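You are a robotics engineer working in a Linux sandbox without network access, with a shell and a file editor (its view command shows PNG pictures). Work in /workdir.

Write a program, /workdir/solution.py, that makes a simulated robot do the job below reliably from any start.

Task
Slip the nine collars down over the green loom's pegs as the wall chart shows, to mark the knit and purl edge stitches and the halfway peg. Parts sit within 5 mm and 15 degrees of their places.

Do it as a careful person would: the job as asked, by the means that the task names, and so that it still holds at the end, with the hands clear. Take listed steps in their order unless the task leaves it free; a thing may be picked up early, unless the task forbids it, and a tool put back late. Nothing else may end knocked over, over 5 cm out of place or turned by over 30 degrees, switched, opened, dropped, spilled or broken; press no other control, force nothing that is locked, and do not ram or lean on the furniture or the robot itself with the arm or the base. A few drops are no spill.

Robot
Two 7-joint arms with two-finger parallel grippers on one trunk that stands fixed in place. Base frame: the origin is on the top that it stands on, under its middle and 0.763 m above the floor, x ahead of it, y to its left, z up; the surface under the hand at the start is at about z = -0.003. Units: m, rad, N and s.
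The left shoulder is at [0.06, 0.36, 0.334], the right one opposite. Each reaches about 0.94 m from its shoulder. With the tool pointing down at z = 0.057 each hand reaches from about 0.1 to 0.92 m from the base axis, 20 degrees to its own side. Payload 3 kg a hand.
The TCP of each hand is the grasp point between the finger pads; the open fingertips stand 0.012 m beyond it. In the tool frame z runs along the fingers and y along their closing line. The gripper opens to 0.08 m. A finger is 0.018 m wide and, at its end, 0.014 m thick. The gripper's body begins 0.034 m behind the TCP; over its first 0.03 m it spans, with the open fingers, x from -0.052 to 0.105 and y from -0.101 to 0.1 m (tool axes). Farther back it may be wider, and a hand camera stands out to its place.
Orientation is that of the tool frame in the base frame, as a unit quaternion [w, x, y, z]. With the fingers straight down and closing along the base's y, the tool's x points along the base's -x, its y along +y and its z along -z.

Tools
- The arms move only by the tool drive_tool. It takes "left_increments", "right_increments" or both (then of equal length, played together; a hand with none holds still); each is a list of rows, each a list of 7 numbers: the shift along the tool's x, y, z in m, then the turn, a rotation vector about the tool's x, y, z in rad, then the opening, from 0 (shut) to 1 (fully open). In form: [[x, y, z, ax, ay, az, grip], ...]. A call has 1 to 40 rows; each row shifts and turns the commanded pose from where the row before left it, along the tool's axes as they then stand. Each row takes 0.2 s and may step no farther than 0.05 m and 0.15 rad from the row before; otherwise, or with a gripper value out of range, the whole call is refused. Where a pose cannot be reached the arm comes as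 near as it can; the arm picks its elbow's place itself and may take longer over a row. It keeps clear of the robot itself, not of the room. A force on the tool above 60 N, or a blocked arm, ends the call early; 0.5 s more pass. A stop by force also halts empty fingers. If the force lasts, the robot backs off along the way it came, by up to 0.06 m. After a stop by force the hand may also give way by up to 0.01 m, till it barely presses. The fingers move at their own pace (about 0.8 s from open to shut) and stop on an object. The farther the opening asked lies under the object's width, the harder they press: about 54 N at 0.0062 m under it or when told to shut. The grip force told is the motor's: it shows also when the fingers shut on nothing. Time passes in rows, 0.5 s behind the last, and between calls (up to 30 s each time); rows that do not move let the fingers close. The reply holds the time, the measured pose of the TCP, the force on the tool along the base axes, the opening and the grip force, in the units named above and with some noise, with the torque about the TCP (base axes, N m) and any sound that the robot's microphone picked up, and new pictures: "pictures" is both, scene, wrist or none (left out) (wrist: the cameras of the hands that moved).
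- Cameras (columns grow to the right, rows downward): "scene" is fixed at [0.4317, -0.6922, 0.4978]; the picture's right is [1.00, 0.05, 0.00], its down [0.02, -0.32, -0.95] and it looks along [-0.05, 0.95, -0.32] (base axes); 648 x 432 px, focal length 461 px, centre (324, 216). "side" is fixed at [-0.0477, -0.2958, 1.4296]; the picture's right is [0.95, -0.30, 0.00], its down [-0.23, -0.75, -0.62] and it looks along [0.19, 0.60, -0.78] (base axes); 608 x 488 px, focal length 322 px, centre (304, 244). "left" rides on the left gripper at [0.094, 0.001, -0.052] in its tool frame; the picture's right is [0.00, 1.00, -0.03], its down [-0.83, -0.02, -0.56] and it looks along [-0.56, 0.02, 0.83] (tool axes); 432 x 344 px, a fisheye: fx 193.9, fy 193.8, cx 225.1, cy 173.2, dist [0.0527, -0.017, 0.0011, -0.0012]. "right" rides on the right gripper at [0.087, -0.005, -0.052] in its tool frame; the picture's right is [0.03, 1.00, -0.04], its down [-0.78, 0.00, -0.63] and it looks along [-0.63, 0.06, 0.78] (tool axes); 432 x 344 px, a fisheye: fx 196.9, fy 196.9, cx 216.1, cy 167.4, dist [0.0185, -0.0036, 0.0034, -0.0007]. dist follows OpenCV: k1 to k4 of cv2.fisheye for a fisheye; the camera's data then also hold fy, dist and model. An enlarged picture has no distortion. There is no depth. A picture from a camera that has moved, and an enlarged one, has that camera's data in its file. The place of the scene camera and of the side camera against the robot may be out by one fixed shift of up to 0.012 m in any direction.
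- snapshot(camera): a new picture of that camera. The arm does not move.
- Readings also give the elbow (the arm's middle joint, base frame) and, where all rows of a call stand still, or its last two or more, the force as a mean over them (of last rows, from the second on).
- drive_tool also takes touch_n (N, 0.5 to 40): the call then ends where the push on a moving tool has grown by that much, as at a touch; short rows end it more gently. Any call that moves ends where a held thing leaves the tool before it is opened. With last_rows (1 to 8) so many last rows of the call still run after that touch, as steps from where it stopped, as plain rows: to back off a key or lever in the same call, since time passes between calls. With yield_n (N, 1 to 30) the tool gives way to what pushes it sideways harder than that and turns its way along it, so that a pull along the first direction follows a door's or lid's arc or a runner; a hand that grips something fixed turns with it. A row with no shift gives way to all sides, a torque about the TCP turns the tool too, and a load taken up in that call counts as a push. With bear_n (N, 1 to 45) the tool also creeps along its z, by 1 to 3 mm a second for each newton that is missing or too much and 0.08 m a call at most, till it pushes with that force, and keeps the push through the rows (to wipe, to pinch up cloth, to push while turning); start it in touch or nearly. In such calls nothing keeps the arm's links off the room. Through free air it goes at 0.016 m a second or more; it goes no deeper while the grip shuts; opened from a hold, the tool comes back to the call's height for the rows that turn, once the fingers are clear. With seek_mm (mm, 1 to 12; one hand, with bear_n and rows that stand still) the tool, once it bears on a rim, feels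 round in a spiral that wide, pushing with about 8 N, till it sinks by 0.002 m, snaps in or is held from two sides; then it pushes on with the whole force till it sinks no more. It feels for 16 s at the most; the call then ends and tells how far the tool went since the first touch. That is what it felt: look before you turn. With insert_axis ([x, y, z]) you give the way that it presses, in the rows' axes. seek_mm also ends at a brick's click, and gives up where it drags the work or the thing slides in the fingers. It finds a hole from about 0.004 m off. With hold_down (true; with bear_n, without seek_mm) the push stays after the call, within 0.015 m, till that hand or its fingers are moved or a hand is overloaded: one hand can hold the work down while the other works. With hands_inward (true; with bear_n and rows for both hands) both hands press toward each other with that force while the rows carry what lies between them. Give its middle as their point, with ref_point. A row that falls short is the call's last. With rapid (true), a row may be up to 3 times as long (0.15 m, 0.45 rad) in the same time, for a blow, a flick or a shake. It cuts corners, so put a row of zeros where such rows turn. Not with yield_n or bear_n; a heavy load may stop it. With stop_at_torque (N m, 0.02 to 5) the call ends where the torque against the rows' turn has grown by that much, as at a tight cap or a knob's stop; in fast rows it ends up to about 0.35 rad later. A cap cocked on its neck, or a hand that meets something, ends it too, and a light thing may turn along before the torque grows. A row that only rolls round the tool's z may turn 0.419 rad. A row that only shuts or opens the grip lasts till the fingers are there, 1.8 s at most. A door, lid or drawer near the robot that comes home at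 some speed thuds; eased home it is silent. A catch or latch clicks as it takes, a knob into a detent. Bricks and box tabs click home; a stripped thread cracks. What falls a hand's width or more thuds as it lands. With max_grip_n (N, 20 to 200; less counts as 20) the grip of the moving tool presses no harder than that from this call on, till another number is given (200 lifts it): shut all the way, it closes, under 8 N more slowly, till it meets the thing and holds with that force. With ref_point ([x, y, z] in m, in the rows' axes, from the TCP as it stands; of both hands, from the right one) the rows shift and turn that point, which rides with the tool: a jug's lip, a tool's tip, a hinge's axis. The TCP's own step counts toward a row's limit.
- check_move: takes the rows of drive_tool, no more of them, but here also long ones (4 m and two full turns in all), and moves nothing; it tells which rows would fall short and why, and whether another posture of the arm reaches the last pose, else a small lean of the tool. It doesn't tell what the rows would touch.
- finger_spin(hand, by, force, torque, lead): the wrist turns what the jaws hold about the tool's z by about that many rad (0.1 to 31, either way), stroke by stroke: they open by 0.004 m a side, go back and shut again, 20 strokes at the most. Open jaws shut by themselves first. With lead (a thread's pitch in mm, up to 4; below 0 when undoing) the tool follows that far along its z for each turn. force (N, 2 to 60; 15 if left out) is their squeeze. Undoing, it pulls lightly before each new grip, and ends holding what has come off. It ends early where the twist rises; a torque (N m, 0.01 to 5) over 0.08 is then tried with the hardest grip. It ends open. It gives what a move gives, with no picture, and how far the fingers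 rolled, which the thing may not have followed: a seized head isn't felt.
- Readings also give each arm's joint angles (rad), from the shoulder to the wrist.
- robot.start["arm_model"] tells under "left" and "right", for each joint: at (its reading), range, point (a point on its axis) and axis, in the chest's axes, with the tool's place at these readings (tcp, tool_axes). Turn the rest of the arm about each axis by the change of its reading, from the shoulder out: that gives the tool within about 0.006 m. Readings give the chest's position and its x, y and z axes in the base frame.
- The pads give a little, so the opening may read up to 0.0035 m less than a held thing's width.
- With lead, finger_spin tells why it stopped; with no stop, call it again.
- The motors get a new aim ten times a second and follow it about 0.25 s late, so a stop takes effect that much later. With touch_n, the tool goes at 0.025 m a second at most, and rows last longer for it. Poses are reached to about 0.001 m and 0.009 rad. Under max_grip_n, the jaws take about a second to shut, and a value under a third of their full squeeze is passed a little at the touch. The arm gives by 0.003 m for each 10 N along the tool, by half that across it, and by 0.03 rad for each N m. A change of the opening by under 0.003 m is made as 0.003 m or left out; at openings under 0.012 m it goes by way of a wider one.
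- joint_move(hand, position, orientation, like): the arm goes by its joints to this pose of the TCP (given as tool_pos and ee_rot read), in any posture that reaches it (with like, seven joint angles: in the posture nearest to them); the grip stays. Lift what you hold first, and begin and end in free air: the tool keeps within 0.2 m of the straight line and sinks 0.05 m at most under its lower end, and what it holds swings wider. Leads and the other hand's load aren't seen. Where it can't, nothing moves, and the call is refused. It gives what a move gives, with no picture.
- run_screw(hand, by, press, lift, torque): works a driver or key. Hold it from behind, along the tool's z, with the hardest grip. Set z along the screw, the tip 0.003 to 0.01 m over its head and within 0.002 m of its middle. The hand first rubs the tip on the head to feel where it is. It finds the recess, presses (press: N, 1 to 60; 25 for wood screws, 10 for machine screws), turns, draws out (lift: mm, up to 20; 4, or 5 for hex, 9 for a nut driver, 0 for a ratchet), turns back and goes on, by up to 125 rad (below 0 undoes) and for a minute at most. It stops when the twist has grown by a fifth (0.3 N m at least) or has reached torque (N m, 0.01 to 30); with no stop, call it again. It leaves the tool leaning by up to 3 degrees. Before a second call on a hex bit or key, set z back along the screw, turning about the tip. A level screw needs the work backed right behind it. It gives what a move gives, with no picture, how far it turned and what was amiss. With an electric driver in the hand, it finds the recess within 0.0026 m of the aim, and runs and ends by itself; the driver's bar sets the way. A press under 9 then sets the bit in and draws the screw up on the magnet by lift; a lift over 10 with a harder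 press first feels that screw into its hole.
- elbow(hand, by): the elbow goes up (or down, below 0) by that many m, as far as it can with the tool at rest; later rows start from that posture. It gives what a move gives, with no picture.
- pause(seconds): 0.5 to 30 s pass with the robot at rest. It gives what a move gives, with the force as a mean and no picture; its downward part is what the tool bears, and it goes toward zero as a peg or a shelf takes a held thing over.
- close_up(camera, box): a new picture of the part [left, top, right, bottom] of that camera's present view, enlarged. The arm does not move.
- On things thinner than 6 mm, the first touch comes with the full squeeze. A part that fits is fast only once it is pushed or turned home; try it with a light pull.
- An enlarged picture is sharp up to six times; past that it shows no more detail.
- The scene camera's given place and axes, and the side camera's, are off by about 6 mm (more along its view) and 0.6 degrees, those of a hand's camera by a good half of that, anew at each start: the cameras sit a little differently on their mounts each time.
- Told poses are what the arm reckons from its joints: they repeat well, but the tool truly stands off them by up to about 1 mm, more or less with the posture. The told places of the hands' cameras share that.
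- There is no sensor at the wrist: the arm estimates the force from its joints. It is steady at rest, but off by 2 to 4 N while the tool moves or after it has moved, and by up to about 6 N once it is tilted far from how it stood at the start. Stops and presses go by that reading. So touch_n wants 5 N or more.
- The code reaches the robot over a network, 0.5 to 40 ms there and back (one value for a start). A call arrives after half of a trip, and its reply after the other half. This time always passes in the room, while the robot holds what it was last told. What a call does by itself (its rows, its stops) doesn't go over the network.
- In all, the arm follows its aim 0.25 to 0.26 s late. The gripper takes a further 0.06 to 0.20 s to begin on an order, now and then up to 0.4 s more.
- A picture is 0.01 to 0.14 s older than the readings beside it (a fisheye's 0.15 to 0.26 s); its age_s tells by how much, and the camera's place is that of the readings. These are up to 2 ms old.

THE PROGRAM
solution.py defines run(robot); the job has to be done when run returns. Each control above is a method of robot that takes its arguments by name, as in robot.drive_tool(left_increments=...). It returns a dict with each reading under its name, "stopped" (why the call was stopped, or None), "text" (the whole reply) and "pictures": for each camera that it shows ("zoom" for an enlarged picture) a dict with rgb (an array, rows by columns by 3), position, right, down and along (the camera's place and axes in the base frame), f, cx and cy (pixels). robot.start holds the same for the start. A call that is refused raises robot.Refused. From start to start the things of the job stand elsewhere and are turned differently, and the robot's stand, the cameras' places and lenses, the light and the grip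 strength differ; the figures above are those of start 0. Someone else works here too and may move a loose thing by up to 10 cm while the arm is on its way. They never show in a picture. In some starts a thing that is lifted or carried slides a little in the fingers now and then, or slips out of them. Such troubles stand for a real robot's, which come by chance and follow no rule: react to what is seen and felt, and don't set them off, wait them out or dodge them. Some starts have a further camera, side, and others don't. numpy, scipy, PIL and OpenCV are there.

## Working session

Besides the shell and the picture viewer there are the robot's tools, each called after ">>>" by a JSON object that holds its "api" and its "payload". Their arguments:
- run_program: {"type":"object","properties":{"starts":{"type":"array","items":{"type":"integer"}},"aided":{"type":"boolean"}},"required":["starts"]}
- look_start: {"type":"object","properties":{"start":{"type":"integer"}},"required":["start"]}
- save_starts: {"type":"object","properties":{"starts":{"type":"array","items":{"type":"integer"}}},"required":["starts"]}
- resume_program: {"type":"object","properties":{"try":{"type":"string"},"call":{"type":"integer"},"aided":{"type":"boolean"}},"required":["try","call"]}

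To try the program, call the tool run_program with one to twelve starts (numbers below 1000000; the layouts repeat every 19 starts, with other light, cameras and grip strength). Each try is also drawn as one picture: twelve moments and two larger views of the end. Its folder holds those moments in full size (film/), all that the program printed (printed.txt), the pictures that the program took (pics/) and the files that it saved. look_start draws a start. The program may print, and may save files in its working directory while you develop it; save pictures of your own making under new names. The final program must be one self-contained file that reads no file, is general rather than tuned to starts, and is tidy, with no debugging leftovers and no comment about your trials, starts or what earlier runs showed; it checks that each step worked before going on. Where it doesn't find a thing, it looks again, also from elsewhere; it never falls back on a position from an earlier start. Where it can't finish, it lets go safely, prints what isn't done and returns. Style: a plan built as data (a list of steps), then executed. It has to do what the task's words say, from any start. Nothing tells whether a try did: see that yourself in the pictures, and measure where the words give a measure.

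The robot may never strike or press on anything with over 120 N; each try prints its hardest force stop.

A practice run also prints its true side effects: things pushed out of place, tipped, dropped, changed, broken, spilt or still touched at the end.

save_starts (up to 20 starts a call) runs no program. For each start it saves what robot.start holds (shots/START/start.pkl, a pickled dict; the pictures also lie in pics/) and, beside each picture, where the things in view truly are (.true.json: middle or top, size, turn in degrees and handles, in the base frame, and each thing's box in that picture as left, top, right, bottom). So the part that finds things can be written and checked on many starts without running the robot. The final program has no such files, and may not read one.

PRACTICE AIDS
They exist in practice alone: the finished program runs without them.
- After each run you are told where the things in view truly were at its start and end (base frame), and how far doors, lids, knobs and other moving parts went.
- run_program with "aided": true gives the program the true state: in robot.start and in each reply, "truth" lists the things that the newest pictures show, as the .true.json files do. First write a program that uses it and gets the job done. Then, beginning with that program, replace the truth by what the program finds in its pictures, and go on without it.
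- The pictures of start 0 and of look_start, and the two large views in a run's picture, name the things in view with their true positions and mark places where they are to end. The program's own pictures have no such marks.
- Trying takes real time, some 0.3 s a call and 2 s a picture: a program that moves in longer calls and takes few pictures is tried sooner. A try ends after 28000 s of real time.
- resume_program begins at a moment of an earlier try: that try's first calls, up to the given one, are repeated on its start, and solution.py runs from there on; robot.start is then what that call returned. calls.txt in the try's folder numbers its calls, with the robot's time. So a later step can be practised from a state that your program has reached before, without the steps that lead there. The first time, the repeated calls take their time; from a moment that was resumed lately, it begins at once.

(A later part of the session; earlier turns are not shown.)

>>> {"api": "run_program", "payload": {"starts": [3,4,6,0,8,17]}}

```text
start 3: the program ran to its end; ended at 393 s after 298 calls; force stops 0; side effects: none; picture: runs/072_start3/film.png
truly, at the start (base frame, m): serpentine knitting loom middle [0.376, 0.052, 0.014], turned -87.0 degrees; bead jar lid middle [0.716, -0.247, 0.086], turned -111.0 degrees; bead jar middle [0.716, -0.247, 0.044], turned -111.0 degrees; leftover yarn middle [0.645, -0.415, 0.016]; lamp key middle [0.499, -0.239, 0.01], slid to -0.0 (shut 0.0, open 0.001); spot key middle [0.482, -0.253, 0.01], slid to -0.0 (shut 0.0, open 0.001); lamp remote middle [0.502, -0.235, 0.003], turned -141.0 degrees; pencil middle [0.642, 0.059, 0.001], turned -6.0 degrees; pattern sheet middle [0.644, 0.221, -0.003], its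 own corners [[0.559, 0.317, -0.003], [0.582, 0.108, -0.003], [0.729, 0.124, -0.003], [0.706, 0.333, -0.003]], 100% lying open; hook pot middle [0.697, -0.017, 0.043], turned -90.0 degrees; crochet hook middle [0.574, -0.049, 0.0], turned -107.0 degrees; winder spindle middle [0.689, -0.573, 0.077], turned to 0.0 degrees (shut 0.0, open 360.0); crochet hook middle [0.637, -0.116, 0.001], turned -83.0 degrees; notions dish middle [0.747, -0.139, 0.013], turned -87.0 degrees; knitted swatch middle [0.327, -0.424, 0.002], its own corners [[0.22, -0.334, 0.002], [0.229, -0.52, 0.003], [0.426, -0.511, 0.002], [0.417, -0.325, 0.002]], 100% lying open; yarn cake middle [0.546, -0.614, 0.024], turned 147.0 degrees
truly, at the end (base frame, m): serpentine knitting loom middle [0.376, 0.052, 0.014], turned -87.0 degrees; purl peg collar middle [0.188, -0.109, 0.001], turned -178.0 degrees; knit peg collar middle [0.257, -0.092, 0.012], turned -23.0 degrees; purl peg collar middle [0.208, -0.123, 0.012], turned -48.0 degrees; knit peg collar middle [0.197, -0.171, 0.001], turned -105.0 degrees; purl peg collar middle [0.186, -0.057, 0.001], turned 104.0 degrees; halfway peg collar middle [0.423, 0.101, 0.011], turned -126.0 degrees; pencil middle [0.642, 0.059, 0.001], turned -6.0 degrees; crochet hook middle [0.574, -0.049, 0.0], turned -107.0 degrees; pattern sheet middle [0.644, 0.221, -0.003], its own corners [[0.559, 0.317, -0.003], [0.582, 0.108, -0.003], [0.729, 0.124, -0.003], [0.706, 0.333, -0.003]], 100% lying open; hook pot middle [0.697, -0.017, 0.043], turned -90.0 degrees; collar stand middle [0.232, -0.075, 0.008], turned -92.0 degrees; crochet hook middle [0.637, -0.116, 0.001], turned -83.0 degrees; loom hook middle [0.275, 0.395, 0.002], turned 18.0 degrees;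 lamp remote middle [0.502, -0.235, 0.003], turned -141.0 degrees; spot key middle [0.482, -0.253, 0.01], slid to -0.0 (shut 0.0, open 0.001)
truly, parts that move: lamp key slides from 0 (shut) to 1 (open) mm: -0 at the start, -0 to -0 on the way, -0 at the end; spot key slides from 0 (shut) to 1 (open) mm: -0 at the start, -0 to -0 on the way, -0 at the end; winder spindle turns from 0 (shut) to 360 (open) degrees: 0 at the start, 0 to 0 on the way, 0 at the end; count key slides from 0 (shut) to 1 (open) mm: -0 at the start, -0 to -0 on the way, -0 at the end; yarn scale tare button slides from 0 (shut) to 2 (open) mm: -0 at the start, -0 to -0 on the way, -0 at the end
Setback (halfway collar on peg 69): the arm fell short
Setback (halfway collar on peg 69): left left it at [ 0.05 -0.1   0.01]
Setback (halfway collar on peg 69): left left it at [ 0.13  -0.205  0.01 ]
All nine collars are down on their pegs.

start 4: the program ran to its end; ended at 649 s after 437 calls; force stops 0; side effects: none; picture: runs/072_start4/film.png
truly, at the start (base frame, m): serpentine knitting loom middle [0.313, 0.097, 0.013], turned -88.0 degrees; bead jar lid middle [0.673, -0.17, 0.084], turned -92.0 degrees; pattern sheet middle [0.599, 0.279, -0.005], its own corners [[0.514, 0.375, -0.005], [0.537, 0.166, -0.005], [0.684, 0.182, -0.005], [0.661, 0.391, -0.005]], 100% lying open; bead jar middle [0.673, -0.17, 0.041], turned -92.0 degrees; lamp key middle [0.511, -0.208, 0.007], slid to -0.0 (shut 0.0, open 0.001); lamp remote middle [0.514, -0.204, 0.001], turned -137.0 degrees; spot key middle [0.495, -0.223, 0.007], slid to -0.0 (shut 0.0, open 0.001); pencil middle [0.622, 0.132, -0.001], turned -1.0 degrees; crochet hook middle [0.596, -0.053, -0.001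], turned -78.0 degrees; notions dish middle [0.682, -0.068, 0.011], turned -88.0 degrees; crochet hook middle [0.541, -0.01, -0.002], turned -83.0 degrees; hook pot middle [0.678, 0.042, 0.042], turned -88.0 degrees; leftover yarn middle [0.576, -0.348, 0.013]; ring stitch marker middle [0.266, -0.242, -0.004], turned -73.0 degrees; coil stitch marker middle [0.26, 0.006, 0.007], turned -88.0 degrees; winder spindle middle [0.645, -0.515, 0.075], turned to 0.0 degrees (shut 0.0, open 360.0)
truly, at the end (base frame, m): serpentine knitting loom middle [0.313, 0.097, 0.013], turned -88.0 degrees; halfway peg collar middle [0.366, 0.15, 0.01], turned 163.0 degrees; crochet hook middle [0.541, -0.01, -0.002], turned -83.0 degrees; pencil middle [0.622, 0.132, -0.001], turned -1.0 degrees; hook pot middle [0.678, 0.042, 0.042], turned -88.0 degrees; crochet hook middle [0.596, -0.053, -0.001], turned -78.0 degrees; pattern sheet middle [0.599, 0.279, -0.005], its own corners [[0.514, 0.375, -0.005], [0.537, 0.166, -0.005], [0.684, 0.182, -0.005], [0.661, 0.391, -0.005]], 100% lying open; collar stand middle [0.189, -0.028, 0.006], turned -84.0 degrees; notions dish middle [0.682, -0.068, 0.011], turned -88.0 degrees; lamp remote middle [0.514, -0.204, 0.001], turned -137.0 degrees; bead jar lid middle [0.673, -0.17, 0.084], turned -92.0 degrees; bead jar middle [0.673, -0.17, 0.041], turned -92.0 degrees; loom hook middle [0.22, 0.444, 0.0], turned 29.0 degrees
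truly, parts that move: lamp key slides from 0 (shut) to 1 (open) mm: -0 at the start, -0 to -0 on the way, -0 at the end; spot key slides from 0 (shut) to 1 (open) mm: -0 at the start, -0 to -0 on the way, -0 at the end; winder spindle turns from 0 (shut) to 360 (open) degrees: 0 at the start, 0 to 0 on the way, 0 at the end; yarn scale tare button slides from 0 (shut) to 2 (open) mm: -0 at the start, -0 to -0 on the way, -0 at the end; count key slides from 0 (shut) to 1 (open) mm: -0 at the start, -0 to -0 on the way, -0 at the end
Setback (halfway collar on peg 69): left left it at [ 0.14  -0.212  0.007]
Setback (halfway collar on peg 69): no loose orange collar is in sight and in reach
Setback (halfway collar on peg 69): left left it at [0.1   0.    0.007]
Setback (halfway collar on peg 69): left left it at [ 0.05  -0.15   0.008]
All nine collars are down on their pegs.

start 6: the program ran to its end; ended at 533 s after 388 calls; force stops 0; side effects: none; picture: runs/072_start6/film.png
truly, at the start (base frame, m): serpentine knitting loom middle [0.328, 0.224, 0.013], turned -86.0 degrees; purl peg collar middle [0.191, 0.143, 0.012], turned -95.0 degrees; crochet hook middle [0.5, 0.109, 0.0], turned -88.0 degrees; bead jar lid middle [0.655, -0.05, 0.086], turned -53.0 degrees; crochet hook middle [0.571, 0.092, 0.001], turned -90.0 degrees; lamp remote middle [0.501, -0.05, 0.003], turned -149.0 degrees; pattern sheet middle [0.564, 0.413, -0.003], its own corners [[0.475, 0.505, -0.003], [0.508, 0.297, -0.002], [0.654, 0.321, -0.003], [0.621, 0.528, -0.003]], 100% lying open; bead jar middle [0.655, -0.05, 0.044], turned -53.0 degrees; hook pot middle [0.66, 0.195, 0.046], turned -87.0 degrees; notions dish middle [0.665, 0.07, 0.014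], turned -85.0 degrees; pencil middle [0.561, 0.27, 0.001], turned -9.0 degrees; loom hook middle [0.188, 0.56, 0.003], turned 27.0 degrees; yarn needle middle [0.191, 0.605, -0.001], turned -12.0 degrees; ring stitch marker middle [0.265, -0.12, -0.002], turned 19.0 degrees; leftover yarn middle [0.606, -0.214, 0.017]; collar stand middle [0.173, 0.098, 0.008], turned -81.0 degrees
truly, at the end (base frame, m): serpentine knitting loom middle [0.329, 0.224, 0.013], turned -86.0 degrees; knit peg collar middle [0.158, 0.095, 0.012], turned -155.0 degrees; purl peg collar middle [0.122, 0.122, 0.001], turned -5.0 degrees; knit peg collar middle [0.057, -0.039, 0.001], turned 126.0 degrees; purl peg collar middle [0.191, 0.143, 0.012], turned -95.0 degrees; knit peg collar middle [0.163, 0.066, 0.012], turned 40.0 degrees; purl peg collar middle [0.168, 0.037, 0.012], turned 136.0 degrees; knit peg collar middle [0.199, 0.045, 0.012], turned -75.0 degrees; purl peg collar middle [0.144, 0.164, 0.012], turned 84.0 degrees; halfway peg collar middle [0.374, 0.273, 0.011], turned 94.0 degrees; crochet hook middle [0.5, 0.109, 0.0], turned -88.0 degrees; crochet hook middle [0.571, 0.092, 0.001], turned -90.0 degrees; lamp remote middle [0.501, -0.05, 0.003], turned -149.0 degrees; spot key middle [0.478, -0.065, 0.01], slid to -0.0 (shut 0.0, open 0.001); pencil middle [0.561, 0.27, 0.001], turned -9.0 degrees; hook pot middle [0.66, 0.195, 0.046], turned -87.0 degrees
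truly, parts that move: spot key slides from 0 (shut) to 1 (open) mm: -0 at the start, -0 to -0 on the way, -0 at the end; lamp key slides from 0 (shut) to 1 (open) mm: -0 at the start, -0 to -0 on the way, -0 at the end; count key slides from 0 (shut) to 1 (open) mm: -0 at the start, -0 to -0 on the way, -0 at the end
Setback (halfway collar on peg 69): right left it at [0.103 0.199 0.011]
Setback (halfway collar on peg 69): right left it at [0.105 0.03  0.01 ]
Setback (halfway collar on peg 69): the collar does not show between the fingers
Setback (halfway collar on peg 69): right left it at [0.13  0.205 0.011]
All nine collars are down on their pegs.

start 0: the program ran to its end; ended at 1996 s after 1326 calls; force stops 0; side effects: none; picture: runs/072_start0/film.png
truly, at the start (base frame, m): serpentine knitting loom middle [0.339, 0.183, 0.013], turned -81.0 degrees; knit peg collar middle [0.226, 0.078, 0.012], turned 89.0 degrees; purl peg collar middle [0.147, 0.13, 0.0], turned -6.0 degrees; knit peg collar middle [0.222, 0.029, 0.012], turned -7.0 degrees; purl peg collar middle [0.184, 0.086, 0.012], turned 100.0 degrees; knit peg collar middle [0.194, 0.048, 0.012], turned 84.0 degrees; purl peg collar middle [0.229, 0.002, 0.012], turned -58.0 degrees; knit peg collar middle [0.186, -0.049, 0.0], turned -114.0 degrees; purl peg collar middle [0.173, -0.02, 0.0], turned 167.0 degrees; halfway peg collar middle [0.203, -0.013, 0.012], turned 157.0 degrees; bead jar lid middle [0.702, -0.048, 0.086], turned -54.0 degrees; crochet hook middle [0.563, 0.048, -0.001], turned -92.0 degrees; bead jar middle [0.702, -0.048, 0.043], turned -54.0 degrees; crochet hook middle [0.617, 0.095, 0.001], turned -86.0 degrees; notions dish middle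 [0.706, 0.051, 0.013], turned -81.0 degrees; hook pot middle [0.688, 0.175, 0.041], turned -93.0 degrees
truly, at the end (base frame, m): serpentine knitting loom middle [0.339, 0.183, 0.013], turned -81.0 degrees; knit peg collar middle [0.226, 0.078, 0.012], turned 89.0 degrees; purl peg collar middle [0.147, 0.13, 0.0], turned -6.0 degrees; knit peg collar middle [0.222, 0.029, 0.012], turned -7.0 degrees; purl peg collar middle [0.184, 0.086, 0.012], turned 100.0 degrees; knit peg collar middle [0.194, 0.048, 0.012], turned 84.0 degrees; purl peg collar middle [0.229, 0.002, 0.012], turned -58.0 degrees; knit peg collar middle [0.186, -0.049, 0.0], turned -114.0 degrees; purl peg collar middle [0.173, -0.02, 0.0], turned 167.0 degrees; halfway peg collar middle [0.028, 0.259, 0.002], turned -133.0 degrees; crochet hook middle [0.563, 0.048, -0.001], turned -92.0 degrees; crochet hook middle [0.617, 0.095, 0.001], turned -86.0 degrees; pencil middle [0.636, 0.236, 0.001], turned 12.0 degrees; hook pot middle [0.688, 0.175, 0.041], turned -93.0 degrees; collar stand middle [0.21, 0.029, 0.007], turned -79.0 degrees; lamp remote middle [0.502, -0.137, 0.003], turned -83.0 degrees
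truly, parts that move: lamp key slides from 0 (shut) to 1 (open) mm: -0 at the start, -0 to -0 on the way, -0 at the end; spot key slides from 0 (shut) to 1 (open) mm: -0 at the start, -0 to -0 on the way, -0 at the end; reset key slides from 0 (shut) to 1 (open) mm: -0 at the start, -0 to -0 on the way, -0 at the end; count key slides from 0 (shut) to 1 (open) mm: -0 at the start, -0 to -0 on the way, -0 at the end; yarn scale tare button slides from 0 (shut) to 2 (open) mm: -0 at the start, -0 to -0 on the way, -0 at the end
Setback (halfway collar on peg 69): right left it at [0.14  0.212 0.01 ]
Setback (halfway collar on peg 69): right left it at [0.1   0.    0.011]
Setback (halfway collar on peg 69): right left it at [0.09 0.19 0.01]
Setback (halfway collar on peg 69): the fingers do not feel the collar
Setback (halfway collar on peg 69): no loose orange collar is in sight and in reach
Setback (halfway collar on peg 69): no loose orange collar is in sight and in reach
Setback (halfway collar on peg 69): no loose orange collar is in sight and in reach
Setback (halfway collar on peg 69): no loose orange collar is in sight and in reach
Setback (halfway collar on peg 69): no loose orange collar is in sight and in reach
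Setback (halfway collar on peg 69): no loose orange collar is in sight and in reach
Setback (halfway collar on peg 69): no loose orange collar is in sight and in reach
Setback (halfway collar on peg 69): no loose orange collar is in sight and in reach
Not done: halfway collar on peg 69

start 8: the program ran to its end; ended at 617 s after 446 calls; force stops 0; side effects: none; picture: runs/072_start8/film.png
truly, at the start (base frame, m): serpentine knitting loom middle [0.38, 0.098, 0.007], turned -91.0 degrees; bead jar lid middle [0.653, -0.223, 0.079], turned -95.0 degrees; pattern sheet middle [0.637, 0.236, -0.01], its own corners [[0.558, 0.337, -0.01], [0.569, 0.128, -0.009], [0.717, 0.135, -0.01], [0.706, 0.345, -0.01]], 100% lying open; bead jar middle [0.653, -0.223, 0.037], turned -95.0 degrees; pencil middle [0.652, 0.07, -0.006], turned 17.0 degrees; hook pot middle [0.674, 0.001, 0.038], turned -77.0 degrees; notions dish middle [0.71, -0.108, 0.007], turned -84.0 degrees; lamp key middle [0.48, -0.231, 0.003], slid to -0.0 (shut 0.0, open 0.001); lamp remote middle [0.483, -0.227, -0.004], turned -142.0 degrees; crochet hook middle [0.545, -0.05, -0.007], turned -86.0 degrees; crochet hook middle [0.609, -0.054, -0.006], turned -87.0 degrees; leftover yarn middle [0.602, -0.368, 0.009]; spot key middle [0.463, -0.244, 0.003], slid to -0.0 (shut 0.0, open 0.001); coil stitch marker middle [0.326, 0.016, 0.002], turned -91.0 degrees; winder spindle middle [0.638, -0.559, 0.071], turned to 0.0 degrees (shut 0.0, open 360.0); loom hook middle [0.271, 0.421, -0.004], turned 41.0 degrees
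truly, at the end (base frame, m): serpentine knitting loom middle [0.38, 0.098, 0.007], turned -91.0 degrees; halfway peg collar middle [0.433, 0.145, 0.005], turned 159.0 degrees; crochet hook middle [0.545, -0.05, -0.007], turned -86.0 degrees; pencil middle [0.652, 0.07, -0.006], turned 17.0 degrees; pattern sheet middle [0.637, 0.236, -0.01], its own corners [[0.558, 0.337, -0.01], [0.569, 0.128, -0.009], [0.717, 0.135, -0.01], [0.706, 0.345, -0.01]], 100% lying open; crochet hook middle [0.609, -0.054, -0.006], turned -87.0 degrees; hook pot middle [0.674, 0.001, 0.038], turned -77.0 degrees; collar stand middle [0.207, -0.037, 0.001], turned -89.0 degrees; loom hook middle [0.271, 0.421, -0.004], turned 41.0 degrees; lamp key middle [0.48, -0.231, 0.003], slid to -0.0 (shut 0.0, open 0.001); notions dish middle [0.71, -0.108, 0.007], turned -84.0 degrees; lamp remote middle [0.483, -0.227, -0.004], turned -142.0 degrees; spot key middle [0.463, -0.244, 0.003], slid to -0.0 (shut 0.0, open 0.001); bead jar lid middle [0.653, -0.223, 0.079], turned -95.0 degrees; bead jar middle [0.653, -0.223, 0.037], turned -95.0 degrees
truly, parts that move: lamp key slides from 0 (shut) to 1 (open) mm: -0 at the start, -0 to -0 on the way, -0 at the end; spot key slides from 0 (shut) to 1 (open) mm: -0 at the start, -0 to -0 on the way, -0 at the end; winder spindle turns from 0 (shut) to 360 (open) degrees: 0 at the start, 0 to 0 on the way, 0 at the end; count key slides from 0 (shut) to 1 (open) mm: -0 at the start, -0 to -0 on the way, -0 at the end
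Setback (halfway collar on peg 69): left left it at [ 0.103 -0.199  0.004]
Setback (halfway collar on peg 69): the fingers met something beside the collar
Setback (halfway collar on peg 69): the fingers met something beside the collar
Setback (halfway collar on peg 69): left left it at [ 0.05  -0.1    0.004]
Setback (halfway collar on peg 69): left left it at [ 0.07  -0.11   0.004]
All nine collars are down on their pegs.

start 17: the program ran to its end; ended at 454 s after 340 calls; force stops 0; side effects: none; picture: runs/072_start17/film.png
truly, at the start (base frame, m): serpentine knitting loom middle [0.345, 0.077, 0.01], turned -82.0 degrees; knit peg collar middle [0.248, -0.099, 0.009], turned -108.0 degrees; purl peg collar middle [0.186, -0.062, -0.004], turned -89.0 degrees; knit peg collar middle [0.189, -0.022, -0.004], turned 84.0 degrees; purl peg collar middle [0.246, 0.041, 0.009], turned -142.0 degrees; knit peg collar middle [0.234, -0.045, 0.009], turned -68.0 degrees; purl peg collar middle [0.178, 0.01, -0.004], turned -82.0 degrees; knit peg collar middle [0.261, -0.064, 0.009], turned 151.0 degrees; purl peg collar middle [0.218, 0.017, 0.009], turned 125.0 degrees; halfway peg collar middle [0.233, -0.076, 0.009], turned -120.0 degrees; bead jar lid middle [0.718, -0.166, 0.081], turned -99.0 degrees; bead jar middle [0.718, -0.166, 0.038], turned -99.0 degrees; lamp key middle [0.499, -0.245, 0.004], slid to -0.0 (shut 0.0, open 0.001); lamp remote middle [0.501, -0.24, -0.002], turned -124.0 degrees; spot key middle [0.487, -0.263, 0.004], slid to -0.0 (shut 0.0, open 0.001); pattern sheet middle [0.609, 0.288, -0.008], its own corners [[0.515, 0.375, -0.008], [0.56, 0.17, -0.008], [0.704, 0.202, -0.008], [0.659, 0.407, -0.008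]], 100% lying open
truly, at the end (base frame, m): serpentine knitting loom middle [0.345, 0.077, 0.01], turned -82.0 degrees; knit peg collar middle [0.248, -0.1, 0.009], turned -108.0 degrees; purl peg collar middle [0.186, -0.062, -0.004], turned -89.0 degrees; knit peg collar middle [0.189, -0.022, -0.004], turned 84.0 degrees; purl peg collar middle [0.246, 0.041, 0.009], turned -142.0 degrees; knit peg collar middle [0.234, -0.045, 0.009], turned -68.0 degrees; purl peg collar middle [0.178, 0.01, -0.004], turned -82.0 degrees; knit peg collar middle [0.261, -0.064, 0.009], turned 152.0 degrees; purl peg collar middle [0.128, 0.002, -0.003], turned -79.0 degrees; halfway peg collar middle [0.392, 0.136, 0.007], turned 110.0 degrees; crochet hook middle [0.583, -0.005, -0.005], turned -77.0 degrees; pencil middle [0.634, 0.169, -0.004], turned 8.0 degrees; crochet hook middle [0.623, 0.004, -0.004], turned -67.0 degrees; hook pot middle [0.69, 0.056, 0.037], turned -98.0 degrees; pattern sheet middle [0.609, 0.288, -0.008], its own corners [[0.515, 0.375, -0.008], [0.56, 0.17, -0.008], [0.704, 0.202, -0.008], [0.659, 0.407, -0.008]], 100% lying open; collar stand middle [0.239, -0.039, 0.003], turned -73.0 degrees
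truly, parts that move: lamp key slides from 0 (shut) to 1 (open) mm: -0 at the start, -0 to -0 on the way, -0 at the end; spot key slides from 0 (shut) to 1 (open) mm: -0 at the start, -0 to -0 on the way, -0 at the end; yarn scale tare button slides from 0 (shut) to 2 (open) mm: -0 at the start, -0 to -0 on the way, -0 at the end
Setback (halfway collar on peg 69): left left it at [ 0.14  -0.212  0.004]
Setback (halfway collar on peg 69): left left it at [0.1   0.    0.004]
Setback (halfway collar on peg 69): left left it at [ 0.07  -0.11   0.004]
All nine collars are down on their pegs.
```

```bash
cd /workdir && ls && ls src runs | tail -40 && cat src/p*.py > solution.py && wc -l solution.py && diff <(cat src_v4/p*.py) solution.py
```

```text
dev
pics
runs
shots
solution.py
solution_v3.py
solution_v4.py
src
src_v1
src_v2
src_v3
src_v3b
src_v4
src_v4a
start0
summ.py
v
061_start147
061_start148
061_start149
062_start13
062_start3
062_start5
062_start8
063_start5
064_start5
065_start5
066_start5
067_start5
068_start150
068_start151
068_start152
068_start153
068_start154
068_start155
068_start156
068_start157
068_start158
068_start159
069_start155
070_start155
071_start155
072_start0
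072_start17
072_start3
072_start4
072_start6
072_start8

src:
p1_base.py
p2_arm.py
p3_loom.py
p4_collars.py
p5_grasp.py
p6_job.py
rail.txt
1583 solution.py
54a55,57
> # Within this radius of the other arm's base, the TCP has to stay below this height.
> OVERHANG_R, OVERHANG_Z = 195 * MM, 31 * MM
> 
312c315,316
<         room = norm(np.maximum(balls[:, None, :2] - columns, [0, -np.inf])) - [0.06, 0.095, 0.095]
---
>         radii = np.where(balls[:, 2:] < 0.2, [0.06, 0.095, 0.095], [0.025, 0.095, 0.095])
>         room = norm(np.maximum(balls[:, None, :2] - columns, [0, -np.inf])) - radii
342a347,355
>     def way_up(self, tcp, yaw, tilt, z):
>         """Waypoints from a pose up to a height, leading out from under the other arm first."""
>         ahead, aside, _ = tcp - self.shoulder * [1, -1, 1]
>         if np.hypot(ahead, aside) > OVERHANG_R:
>             return [(at_height(tcp, z), yaw, tilt)]
>         low = at_height(tcp, max(tcp[2], OVERHANG_Z))
>         out = low + [np.sqrt(OVERHANG_R ** 2 - aside ** 2) - ahead, 0, 0]
>         return [(place, yaw, tilt) for place in (low, out, at_height(out, z))]
> 
390c403
<             self.go([(at_height(self.aim, z), self.yaw, self.tilt)], 0.012)
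---
>             self.go(self.way_up(self.aim, self.yaw, self.tilt, z), 0.012)
394a408,414
>     def approach(self, tcp, yaw, z):
>         """Travel at this height toward a place, and stop right above it."""
>         entry, *way_in = reversed(self.way_up(tcp, yaw, 0.0, z))
>         self.travel(*entry)
>         if way_in:
>             self.go(way_in, 0.012)
> 
1275c1295
<         arm.travel(at_height(grasp.tcp, self.travel_z), grasp.yaw)
---
>         arm.approach(grasp.tcp, grasp.yaw, self.travel_z)
```

```bash
cd /workdir && sed -n 1,520p solution.py
```

```text
"""Slip nine collars over the pegs of the serpentine loom, as the wall chart shows."""
from contextlib import suppress
from dataclasses import dataclass, replace
from functools import cached_property
from itertools import islice, product

import cv2
import numpy as np
from scipy import ndimage, optimize
from scipy.spatial import KDTree
from scipy.spatial.transform import Rotation

MM = 0.001
UP = np.array([0.0, 0.0, 1.0])
GRAIN = 0.02 ** 2  # edge energy that counts as picture noise

# The wall chart: which peg gets which mark, counted from the arrow, and the marks' colours.
CHART = {1: "knit", 2: "purl", 3: "knit", 4: "purl",
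         134: "knit", 135: "purl", 136: "knit", 137: "purl", 69: "halfway"}
COLOURS = {"knit": "purple", "purl": "white", "halfway": "orange"}

# Shapes at nominal size; the scale of the set is measured on the loom.
# RAIL holds peg places 0 to 68 about the loom's middle; places 69 to 137 lie opposite them.
# Place 0 bears the arrow instead of a peg.
RAIL = MM * np.array([
    (49.8, -51.8), (67.4, -53.6), (84.8, -54.2), (102.9, -53.3), (120.7, -51.2), (138.0, -48.1),
    (155.1, -43.4), (170.7, -37.4), (186.0, -31.0), (201.1, -22.9), (215.4, -13.8), (228.9, -3.5),
    (241.0, 8.5), (251.3, 22.2), (259.2, 37.0), (264.3, 53.7), (264.4, 70.6), (259.8, 86.6),
    (251.6, 101.4), (239.6, 113.4), (225.2, 122.2), (208.4, 128.6), (191.9, 132.7), (175.1, 134.0),
    (159.3, 133.9), (142.3, 132.2), (125.0, 129.3), (108.9, 125.4), (92.4, 119.8), (76.5, 112.8),
    (61.4, 104.1), (47.9, 93.3), (34.7, 81.3), (22.7, 68.1), (12.0, 54.5), (3.6, 39.5),
    (-5.6, 22.8), (-12.6, 6.4), (-19.0, -10.6), (-27.1, -26.4), (-36.6, -41.4), (-47.5, -55.2),
    (-59.9, -68.0), (-73.4, -79.3), (-88.3, -88.6), (-104.5, -96.0), (-120.0, -101.1),
    (-137.3, -105.0), (-154.4, -107.7), (-171.2, -108.9), (-188.3, -107.6), (-204.4, -103.3),
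    (-219.6, -96.0), (-231.5, -83.4), (-236.4, -68.3), (-233.8, -51.0), (-226.0, -36.2),
    (-215.2, -23.1), (-202.5, -12.0), (-188.2, -2.5), (-173.3, 5.6), (-156.9, 12.6), (-141.9, 18.3),
    (-124.5, 22.7), (-106.6, 25.5), (-88.9, 26.2), (-71.7, 26.2), (-53.8, 26.0), (-41.9, 37.1)])
PLACES = np.concatenate([RAIL, -RAIL])
HALF, COUNT = len(RAIL), len(PLACES)
MIDDLE_PEG = 37  # it and the peg opposite flank the loom's middle
HEAD_R, HEAD_Z, RAIL_R, RAIL_Z, WEB_Z = 2.5 * MM, 33.1 * MM, 8 * MM, 11.5 * MM, 8 * MM
COLLAR_R, MOUTH_R, COLLAR_H = 6 * MM, 3.8 * MM, 8 * MM
STAND_SIZE, STAND_Z, PIN_Z, PIN_R = np.array([164.3, 66.1]) * MM, 12.2 * MM, 22.7 * MM, 2.2 * MM
PINS = 16 * MM * np.array([(along, 1 if along % 2 else -1) for along in range(-4, 5)])

# The fingers, in the tool frame.
FULL_GAP, TIP_Z, FINGER_HALF_WIDTH, FINGER_THICK = 80 * MM, 12.2 * MM, 9 * MM, 14.4 * MM
HAND_BALLS = MM * np.array([*((0, y, -50, 30) for y in range(-100, 101, 50)),  # x, y, z, radius
                            (110, 0, -50, 30), (0, 0, -280, 70)])
HAND_CORNERS = MM * np.array([(-9, 0, 12.2), (-54, 0, -39), (-18, 0, -37)])  # tip, box, body
PAD_EDGES = MM * np.array([
    [(8.75, 9.36, -4.5), (8.75, 9.36, 8.0)], [(7.0, 7.75, -5.9), (-7.0, 7.75, -5.9)],
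    [(7.5, 2.0, 10.82), (7.5, 8.5, 10.95)], [(-8.75, 1.5, -5.2), (-8.75, 7.0, -5.36)]])

# Within this radius of the other arm's base, the TCP has to stay below this height.
OVERHANG_R, OVERHANG_Z = 195 * MM, 31 * MM

# The collars are soft: they are gripped by position, so that their holes stay open.
SQUEEZES = MM * np.array([1.55, 1.9, 1.7, 2.3])
PLAY, RELEASE_PLAY, TIP_LIFT = 4 * MM, 6 * MM, 1.5 * MM
RIGHTING_TILT = 0.84  # turns a collar that lay on its side far enough to fall on its face

TRIES, STEP_TRIES, ROUNDS = 4, 6, 3  # tries of a move, of a step and of the whole plan
PATIENCE = 30  # after so many setbacks, a step gets only one try in a round


class Failed(Exception):
    """A step did not work."""


class OutOfReach(Failed):
    """The arm in use cannot get to a place."""


class Slipped(Failed):
    """The fingers felt their hold give way."""


# ---------------------------------------------------------------- geometry and pictures

def norm(v):
    return np.linalg.norm(v, axis=-1)


def unit(v):
    return v / (norm(v)[..., None] + 1e-12)


def heading(angle):
    return np.array([np.cos(angle), np.sin(angle), 0.0])


def at_height(point, z):
    return np.array([point[0], point[1], z])


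def turn(vector):
    return Rotation.from_rotvec(vector).as_matrix()


def tool_axes(yaw, tilt=0.0):
    """Fingers down, the camera facing along yaw; tilt raises the camera's side."""
    return turn([0, 0, yaw]) @ turn([0, tilt, 0]) @ np.diag([-1.0, 1.0, -1.0])


def lattice(reach, step):
    """All offsets within +-reach along x, y and z."""
    axes = [step * np.arange(-round(r / step), round(r / step) + 1) for r in reach]
    return np.stack(np.meshgrid(*axes, indexing="ij"), -1)


class View:
    """A picture with its camera's place and axes, and the tool pose it was taken from."""

    def __init__(self, picture, place, axes, tcp=None, tool=None):
        self.picture, self.rgb = picture, np.asarray(picture["rgb"], np.uint8)
        self.place, self.axes, self.tcp, self.tool = place, axes, tcp, tool

    def project(self, points):
        lens, v = self.picture, (points - self.place) @ self.axes.T
        if "dist" in lens:
            radius = norm(v[..., :2]) + 1e-12
            angle = np.arctan2(radius, v[..., 2])
            gain = angle * np.polyval([*lens["dist"][::-1], 1], angle ** 2) / radius
        else:
            gain = 1 / np.maximum(v[..., 2], 1e-4)
        focal = [lens["f"], lens.get("fy", lens["f"])]
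        return v[..., :2] * gain[..., None] * focal + [lens["cx"] - 0.5, lens["cy"] - 0.5]

    def shows(self, points, margin=2):
        pixels = self.project(points)
        return ((pixels > margin) & (pixels < np.array(self.rgb.shape[1::-1]) - 1 - margin)).all(-1)

    @staticmethod
    def read(image, pixels):
        """The image's channels at these pixels."""
        where = np.moveaxis(pixels[..., ::-1], -1, 0)
        return np.stack([ndimage.map_coordinates(image[..., c], where, order=1, mode="nearest")
                         for c in range(image.shape[2])], -1)

    @cached_property
    def tone(self):
        return np.log(cv2.GaussianBlur(self.rgb.astype(np.float32), (0, 0), 1.0) + 15)

    def tones(self, points):
        return self.read(self.tone, self.project(points))

    @cached_property
    def edges(self):
        """Per pixel: the colour edge's doubled direction (two channels) and its energy."""
        gx = cv2.Sobel(self.tone, -1, 1, 0, scale=1 / 8)
        gy = cv2.Sobel(self.tone, -1, 0, 1, scale=1 / 8)
        xx, yy, xy = (gx * gx).sum(-1), (gy * gy).sum(-1), (gx * gy).sum(-1)
        return np.dstack([xx - yy, 2 * xy, xx + yy])

    @cached_property
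    def directions(self):
        """The doubled directions, of length near 1 where an edge stands out of the local noise."""
        energy = self.edges[..., 2]
        noise = ndimage.minimum_filter(cv2.blur(energy, (9, 9)), 41)
        return self.edges[..., :2] / (energy + np.clip(3 * noise, GRAIN / 16, GRAIN))[..., None]

    def trace(self, outline):
        """Pixels of an outline (points, tangents), its normals there, and these doubled."""
        points, tangents = outline
        pixels = self.project(points)
        tx, ty = unit(self.project(points + 1e-5 * tangents) - pixels).T
        return pixels, np.stack([-ty, tx], -1), np.stack([ty * ty - tx * tx, -2 * tx * ty], -1)

    def match(self, outline, shifts, slack=0):
        """How well the outline lies on edges (up to 1) when moved by each of these shifts."""
        pixels, _, doubled = self.trace(outline)
        pixels = np.rint(np.clip(pixels, -300, 800)).astype(int)
        kernel = np.zeros((*np.ptp(pixels, axis=0)[::-1] + 1, 2), np.float32)
        np.add.at(kernel, tuple((pixels - pixels.min(0)).T[::-1]), doubled / len(pixels))
        middle = outline[0].mean(0)
        moves = self.project(middle + shifts) - self.project(middle)
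        moves = np.rint(np.clip(moves, -200, 200)).astype(int)
        low, high = moves.reshape(-1, 2).min(0) - slack, moves.reshape(-1, 2).max(0) + slack
        window = cv2.warpAffine(self.directions, np.c_[np.eye(2), -pixels.min(0) - low],
                                (np.ptp(pixels, axis=0) + 1 + high - low).tolist())
        total = cv2.matchTemplate(window, kernel, cv2.TM_CCORR)
        total = 0.9 * ndimage.maximum_filter(total, 2 * slack + 1) + 0.1 * total
        return total[moves[..., 1] - low[1], moves[..., 0] - low[0]]


def agreement(views, outline):
    """The mean match of outline(view) where it is."""
    return float(np.mean([view.match(outline(view), np.zeros((1, 3))) for view in views]))


def best_shift(views, outline, reach, step):
    """The shift that lays outline(view) on the edges of all views, and its match."""
    shifts = lattice(reach, step).reshape(-1, 3)
    match = np.mean([view.match(outline(view), shifts, 1) for view in views], 0)
    return shifts[match.argmax()], float(match.max())


def drift(view, outline, reach):
    """The shift across the line of sight that lays an outline on the edges, and its match."""
    shifts = lattice([*reach, 0], 0.1 * MM).reshape(-1, 3) @ view.axes
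    match = view.match(outline, shifts)
    return shifts[match.argmax()], float(match.max())


def fit_outline(views, outline, guess, spread, searches=(5, 3, 2)):
    """Adjust the parameters of outline(view, x), known to +-spread, to the nearest edges."""
    guess, spread = np.asarray(guess, float), np.asarray(spread, float)
    change = np.zeros(len(guess))
    for search in searches:
        x, rows, misses, weights = guess + change * spread, [], [], []
        steps = np.linspace(-search, search, 31)
        for view in views:
            shape = outline(view, x)
            pixels, normals, doubled = view.trace(shape)
            edges = view.read(view.edges, pixels[:, None] + steps[:, None] * normals[:, None])
            energy = np.maximum((edges[..., :2] * doubled[:, None]).sum(-1), 1e-9)
            peak = steps[(np.sqrt(energy) * np.exp(-0.5 * (steps / search) ** 2)).argmax(1)]
            energy *= abs(steps - peak[:, None]) <= 1.5
            strength = energy.max(1)
            crest = np.maximum(energy - 0.6 * strength[:, None], 0)
            misses.append(crest @ steps / crest.sum(1))
            weights.append(view.shows(shape[0]) * strength / (strength + GRAIN))
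            rows.append(np.stack([
                ((view.project(outline(view, x + 1e-3 * dx)[0]) - pixels) * normals).sum(-1) / 1e-3
                for dx in np.diag(spread)], -1))
        rows, misses, weights = map(np.concatenate, (rows, misses, weights))
        step = np.zeros(len(guess))
        for width in search * np.array([1, 0.5, 0.3, 0.3]):
            weighted = rows.T * weights / (1 + ((misses - rows @ step) / width) ** 2)
            step = np.linalg.solve(weighted @ rows + np.eye(len(guess)), weighted @ misses - change)
        change += step
    return guess + change * spread


def pad_outline(side, gap):
    """The edges of one black finger pad, in the tool frame."""
    start, span = PAD_EDGES[:, 0], PAD_EDGES[:, 1] - PAD_EDGES[:, 0]
    points = start + np.linspace(0, 1, 12)[:, None, None] * span + [0, gap / 2, 0]
    return points.reshape(-1, 3) * [1, side, 1], np.tile(unit(span), (12, 1)) * [1, side, 1]


def arc(centre, radius, first, second, angles):
    cos, sin = np.cos(angles)[:, None], np.sin(angles)[:, None]
    return centre + radius * (cos * first + sin * second), cos * second - sin * first


def joined(parts):
    return tuple(map(np.concatenate, zip(*parts)))


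def peg_outline(view, head, scale, stem=True):
    """The silhouette of a peg's ball head and, if wanted, of its tapered stem."""
    sight = unit(head - view.place)
    across = unit(np.cross(sight, UP))
    parts = [arc(head, HEAD_R * scale, across, np.cross(across, sight),
                 np.linspace(-0.6, np.pi + 0.6, 18 if stem else 40))]
    if stem:
        depth = np.linspace(5, 17, 6)[:, None] * MM
        parts += [(head + scale * (side * (1.55 * MM + 0.025 * depth) * across - depth * UP),
                   np.tile(UP, (6, 1))) for side in (-1, 1)]
    return joined(parts)


# ---------------------------------------------------------------- arms

class Arm:
    """One arm with its gripper and hand camera."""

    def __init__(self, robot, name):
        self.robot, self.name, self.reading = robot, name, robot.start
        self.side, self.key = 1 if name == "left" else -1, name + "_increments"
        self.shoulder = np.add(robot.start["arm_model"][name]["point"][0],
                               robot.start["chest position"])
        self.aim, self.aim_axes = self.tcp, self.axes  # the commanded pose, as far as it is known
        self.aim_doubt, self.aim_samples = MM, 1
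        self.yaw = float(np.arctan2(-self.axes[1, 0], -self.axes[0, 0]))
        self.tilt, self.opening, self.resting = 0.0, FULL_GAP, True
        self.lens = robot.start["pictures"][name]
        self.told_place = (self.lens["position"] - self.tcp) @ self.axes
        self.told_axes = self.camera_axes(self.lens) @ self.axes
        self.eye_place, self.eye_axes, self.calibrated = self.told_place, self.told_axes, False

    @staticmethod
    def camera_axes(picture):
        return Rotation.from_matrix([picture[k] for k in ("right", "down", "along")]).as_matrix()

    @property
    def tcp(self):
        return np.array(self.reading[self.name + "_tool_pos"])

    @property
    def axes(self):
        return Rotation.from_quat(np.roll(self.reading[self.name + "_ee_rot"], -1)).as_matrix()

    @property
    def gap(self):
        return self.reading[self.name + "_finger_gap"]

    def bearing(self, point):
        return float(np.arctan2(point[1] - self.shoulder[1], point[0] - self.shoulder[0]))

    def yaws(self, point, count):
        """The yaws that the wrist can take over this point."""
        return self.bearing(point) - 0.8 * self.side + np.linspace(-2.3, 2.3, count)

    def strain(self, point):
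        """How far the point lies outside the ring in which the arm works at ease."""
        return max(abs(norm((point - self.shoulder)[:2]) - 0.54) - 0.2, 0.0)

    def allows(self, tcp, yaw, tilt=0.0):
        """Whether the hand can be there, clear of the mast and both arms' bases."""
        balls = tcp + HAND_BALLS[:, :3] @ tool_axes(yaw, tilt).T
        columns = np.array([np.zeros(2), self.shoulder[:2], self.shoulder[:2] * [1, -1]])
        radii = np.where(balls[:, 2:] < 0.2, [0.06, 0.095, 0.095], [0.025, 0.095, 0.095])
        room = norm(np.maximum(balls[:, None, :2] - columns, [0, -np.inf])) - radii
        return self.strain(tcp) < 0.045 and (room > HAND_BALLS[:, 3:]).all()

    def can_take(self, poses):
        """Whether the arm can travel to the first of these poses and on through the others."""
        rows, _ = self.rows(self.route(*poses[0]) + poses[1:], pace=0.2, turn_pace=0.6)
        return "would fall short" not in self.robot.check_move(**{self.key: rows})["text"]

    def vantage(self, point, beyond, swing, tilt, sides):
        """Poses with the TCP about so far beyond the point and so far to either side of it."""
        wanted = self.bearing(point) + swing
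        shifts = lattice([0.1, 0.1, 0], 0.025).reshape(-1, 3)
        options = sorted(product(shifts, self.yaws(point, 24)),
                         key=lambda option: norm(option[0]) + 0.01 * abs(option[1] - wanted))
        options = ([(point + shift + beyond * heading(yaw) + side * heading(yaw + np.pi / 2),
                     yaw, tilt) for side in sides] for shift, yaw in options)
        allowed = (poses for poses in options if all(self.allows(*pose) for pose in poses))
        for poses in islice(allowed, 0, 60, 3):
            poses.sort(key=lambda pose: norm(pose[0] - self.aim))
            if self.can_take(poses):
                return poses
        raise OutOfReach("a place to look at is out of reach")

    def route(self, tcp, yaw, tilt):
        """Waypoints to a pose that turn the hand only well in front of the robot."""
        ends = [(self.aim, self.yaw, self.tilt), (np.array(tcp), yaw, tilt)]
        if abs(yaw - self.yaw) < 0.3 and norm(tcp - self.aim) < 0.1:
            return ends[1:]
        return [(np.maximum(place, [0.26, -1, -1]), *angles)
                for place, *angles in ends if place[0] < 0.26] + ends[1:]

    def way_up(self, tcp, yaw, tilt, z):
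        """Waypoints from a pose up to a height, leading out from under the other arm first."""
        ahead, aside, _ = tcp - self.shoulder * [1, -1, 1]
        if np.hypot(ahead, aside) > OVERHANG_R:
            return [(at_height(tcp, z), yaw, tilt)]
        low = at_height(tcp, max(tcp[2], OVERHANG_Z))
        out = low + [np.sqrt(OVERHANG_R ** 2 - aside ** 2) - ahead, 0, 0]
        return [(place, yaw, tilt) for place in (low, out, at_height(out, z))]

    def rows(self, waypoints, pace, turn_pace=0.11):
        """Rows of drive_tool through waypoints (tcp, yaw, tilt) from the commanded pose."""
        rows, place, axes = [], self.aim, self.aim_axes
        start = np.array([*self.aim, self.yaw, self.tilt])
        for tcp, yaw, tilt in waypoints:
            end = np.array([*tcp, yaw, tilt])
            count = int(max(norm((end - start)[:3]) / pace, norm((end - start)[3:]) / turn_pace))
            for pose in np.linspace(start, end, count + 2)[1:]:
                spin = Rotation.from_matrix(axes.T @ tool_axes(*pose[3:])).as_rotvec()
                spin *= min(1.0, 1.3 * turn_pace / (norm(spin) + 1e-12))
                row = np.r_[(pose[:3] - place) @ axes, spin, self.opening / FULL_GAP]
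                rows.append(row.tolist())
                place, axes = pose[:3], axes @ turn(spin)
            start = end
        return rows, axes

    def follow(self, waypoints, pace=0.03, **options):
        """Drive through the waypoints; returns the failure that stopped the arm, or None."""
        rows, axes = self.rows(waypoints, pace)
        begun = self.yaw
        for first in range(0, len(rows), 40):
            self.reading = self.robot.drive_tool(**{self.key: rows[first:first + 40]}, **options)
            if self.reading["stopped"]:
                break
        self.aim_doubt = np.hypot(self.aim_doubt, 0.005 * norm(waypoints[-1][0] - self.aim))
        self.aim, self.yaw, self.tilt = waypoints[-1]
        self.aim_axes, self.resting = axes, False
        askew = Rotation.from_matrix(axes.T @ self.axes).magnitude()
        if self.reading["stopped"] or norm(self.tcp - self.aim) > 5 * MM or askew > 0.05:
            stopped = self.reading["stopped"] or "the arm fell short"
            self.take_aim_from_reading((begun + self.yaw) / 2)
            return (Slipped if "left the tool" in stopped else Failed)(stopped)
        return None

    def take_aim_from_reading(self, rough_yaw):
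        self.aim, self.aim_axes, self.aim_doubt, self.aim_samples = self.tcp, self.axes, 5 * MM, 0
        yaw = np.arctan2(-self.axes[0, 1], self.axes[1, 1])
        self.yaw = rough_yaw + (yaw - rough_yaw + np.pi) % (2 * np.pi) - np.pi
        self.tilt = float(np.arcsin(self.axes[2, 0]))

    def go(self, waypoints, pace=0.03):
        stopped = self.follow(waypoints, pace)
        if stopped:
            raise stopped

    def rise(self, z):
        if self.aim[2] < z - 2 * MM:
            self.go(self.way_up(self.aim, self.yaw, self.tilt, z), 0.012)

    def travel(self, tcp, yaw, tilt=0.0):
        self.go(self.route(tcp, yaw, tilt))

    def approach(self, tcp, yaw, z):
        """Travel at this height toward a place, and stop right above it."""
        entry, *way_in = reversed(self.way_up(tcp, yaw, 0.0, z))
        self.travel(*entry)
        if way_in:
            self.go(way_in, 0.012)

    def lower(self, tcp, pace=2 * MM):
        """Feel down to a place from right above it; returns how far above it the tool stopped."""
        self.rest()
        for _ in range(TRIES):
            way = [(place, self.yaw, self.tilt) for place in (at_height(tcp, self.aim[2]), tcp)]
            stopped = self.follow(way, pace, touch_n=8)
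            self.rest()
            if not isinstance(stopped, Slipped):
                break
        return self.tcp[2] - tcp[2]

    def rest(self):
        """Let the arm settle, and learn from the reading where it is commanded to be."""
        if not self.resting:
            self.reading, self.resting = self.robot.pause(seconds=0.6), True
            trust = 1 / (1 + (0.5 * MM / self.aim_doubt) ** 2)
            self.aim = self.aim + trust * (self.tcp - self.aim)
            self.aim_doubt *= np.sqrt(1 - trust)
            self.aim_samples = min(self.aim_samples + 1, 6)
            askew = Rotation.from_matrix(self.aim_axes.T @ self.axes).as_rotvec()
            self.aim_axes = self.aim_axes @ turn(askew / self.aim_samples)

    def grip(self, opening):
        """Move the fingers; True once they are there and, if they shut, press on something."""
        shutting, self.opening = opening < self.opening, opening
        self.reading = self.robot.drive_tool(**{self.key: [[0.0] * 6 + [opening / FULL_GAP]] * 3})
        if self.reading["stopped"]:
            self.take_aim_from_reading(self.yaw)
        return self.settles(pressing=shutting)

    def settles(self, pressing):
        """Wait for the fingers to reach their opening and, if asked, to press steadily there."""
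        gaps = []
        for _ in range(10):
            felt = self.reading[self.name + "_gripper_force"] > 0.45
            there = abs(self.gap - self.opening) < 1.5 * MM and (felt or not pressing)
            gaps = gaps[-2:] + [self.gap] if there else []
            if len(gaps) >= (3 if pressing else 1) and np.ptp(gaps) < 0.25 * MM:
                return True
            self.reading = self.robot.pause(seconds=0.7)
        return False

    def view_of(self, picture):
        tool = self.camera_axes(picture).T @ self.told_axes
        tcp = picture["position"] - tool @ self.told_place
        return View(picture, tcp + tool @ self.eye_place, self.eye_axes @ tool.T, tcp, tool)

    def snapshot(self):
        self.rest()
        return self.view_of(self.robot.snapshot(camera=self.name)["pictures"][self.name])

    def look(self, point, radius):
        """An enlarged view of what lies within radius of the point."""
        self.rest()
        camera = View(self.lens, self.tcp + self.axes @ self.eye_place, self.eye_axes @ self.axes.T)
        angle = np.arctan2(radius, norm(point - camera.place))
        half = int(np.clip(self.lens["f"] * angle, 24, 150))
        middle = np.clip(camera.project(point), half, np.array(camera.rgb.shape[1::-1]) - half)
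        box = [int(v) for v in (*(middle - half), *(middle + half))]
        return self.view_of(self.robot.close_up(camera=self.name, box=box)["pictures"]["zoom"])

    def look_at_hold(self, held):
        return self.look(self.tcp + self.axes @ held.centre, 0.03)

    def look_from(self, poses, point, radius):
        for pose in poses:
            self.travel(*pose)
            yield self.look(point, radius)

    def look_down(self, point, swing):
        """A view of about a hand's length around the point, from right above it."""
        poses = self.vantage(point + 0.125 * UP, 0.074, swing, tilt=0.3, sides=[0])
        return next(self.look_from(poses, point, 0.105))

    def look_twice(self, point, radius, swing):
        """Two close views of the point from places side by side."""
        poses = self.vantage(point + 0.065 * UP, 0.04, swing, tilt=0.0, sides=[-0.028, 0.028])
        return list(self.look_from(poses, point, radius))

    def calibrate(self):
        """Correct the camera's mounting by where it sees the open finger pads."""
        pads = [pad_outline(side, FULL_GAP - 0.1 * MM) for side in (1, -1)]
        pictures = [self.look(self.tcp + self.axes @ points.mean(0), 21 * MM).picture
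                    for points, _ in pads]
        place, axes, match = fit_mounting(pictures, pads, self.told_place, self.told_axes)
        if match < 0.6:
            raise Failed(f"the {self.name} camera does not make out its fingers")
        self.eye_place, self.eye_axes, self.calibrated = place, axes, True


def fit_mounting(pictures, pads, place, axes):
    """The camera's place and axes in the tool frame that explain pictures of the two pads."""
    views = {View(picture, place, axes): pad for picture, pad in zip(pictures, pads)}

    def outline(view, x):
        points, tangents = views[view]
        return points @ turn(x[3:]).T + x[:3], tangents

    shift, _ = best_shift(views, views.get, [15 * MM, 9 * MM, 15 * MM], 0.3 * MM)
    x = fit_outline(views, outline, [*shift, 0, 0, 0], [2 * MM] * 3 + [0.003] * 3)
    match = min(agreement([view], lambda v: outline(v, x)) for view in views)
    return (place - x[:3]) @ turn(x[3:]), axes @ turn(x[3:]), match


# ---------------------------------------------------------------- the loom and the stand
```

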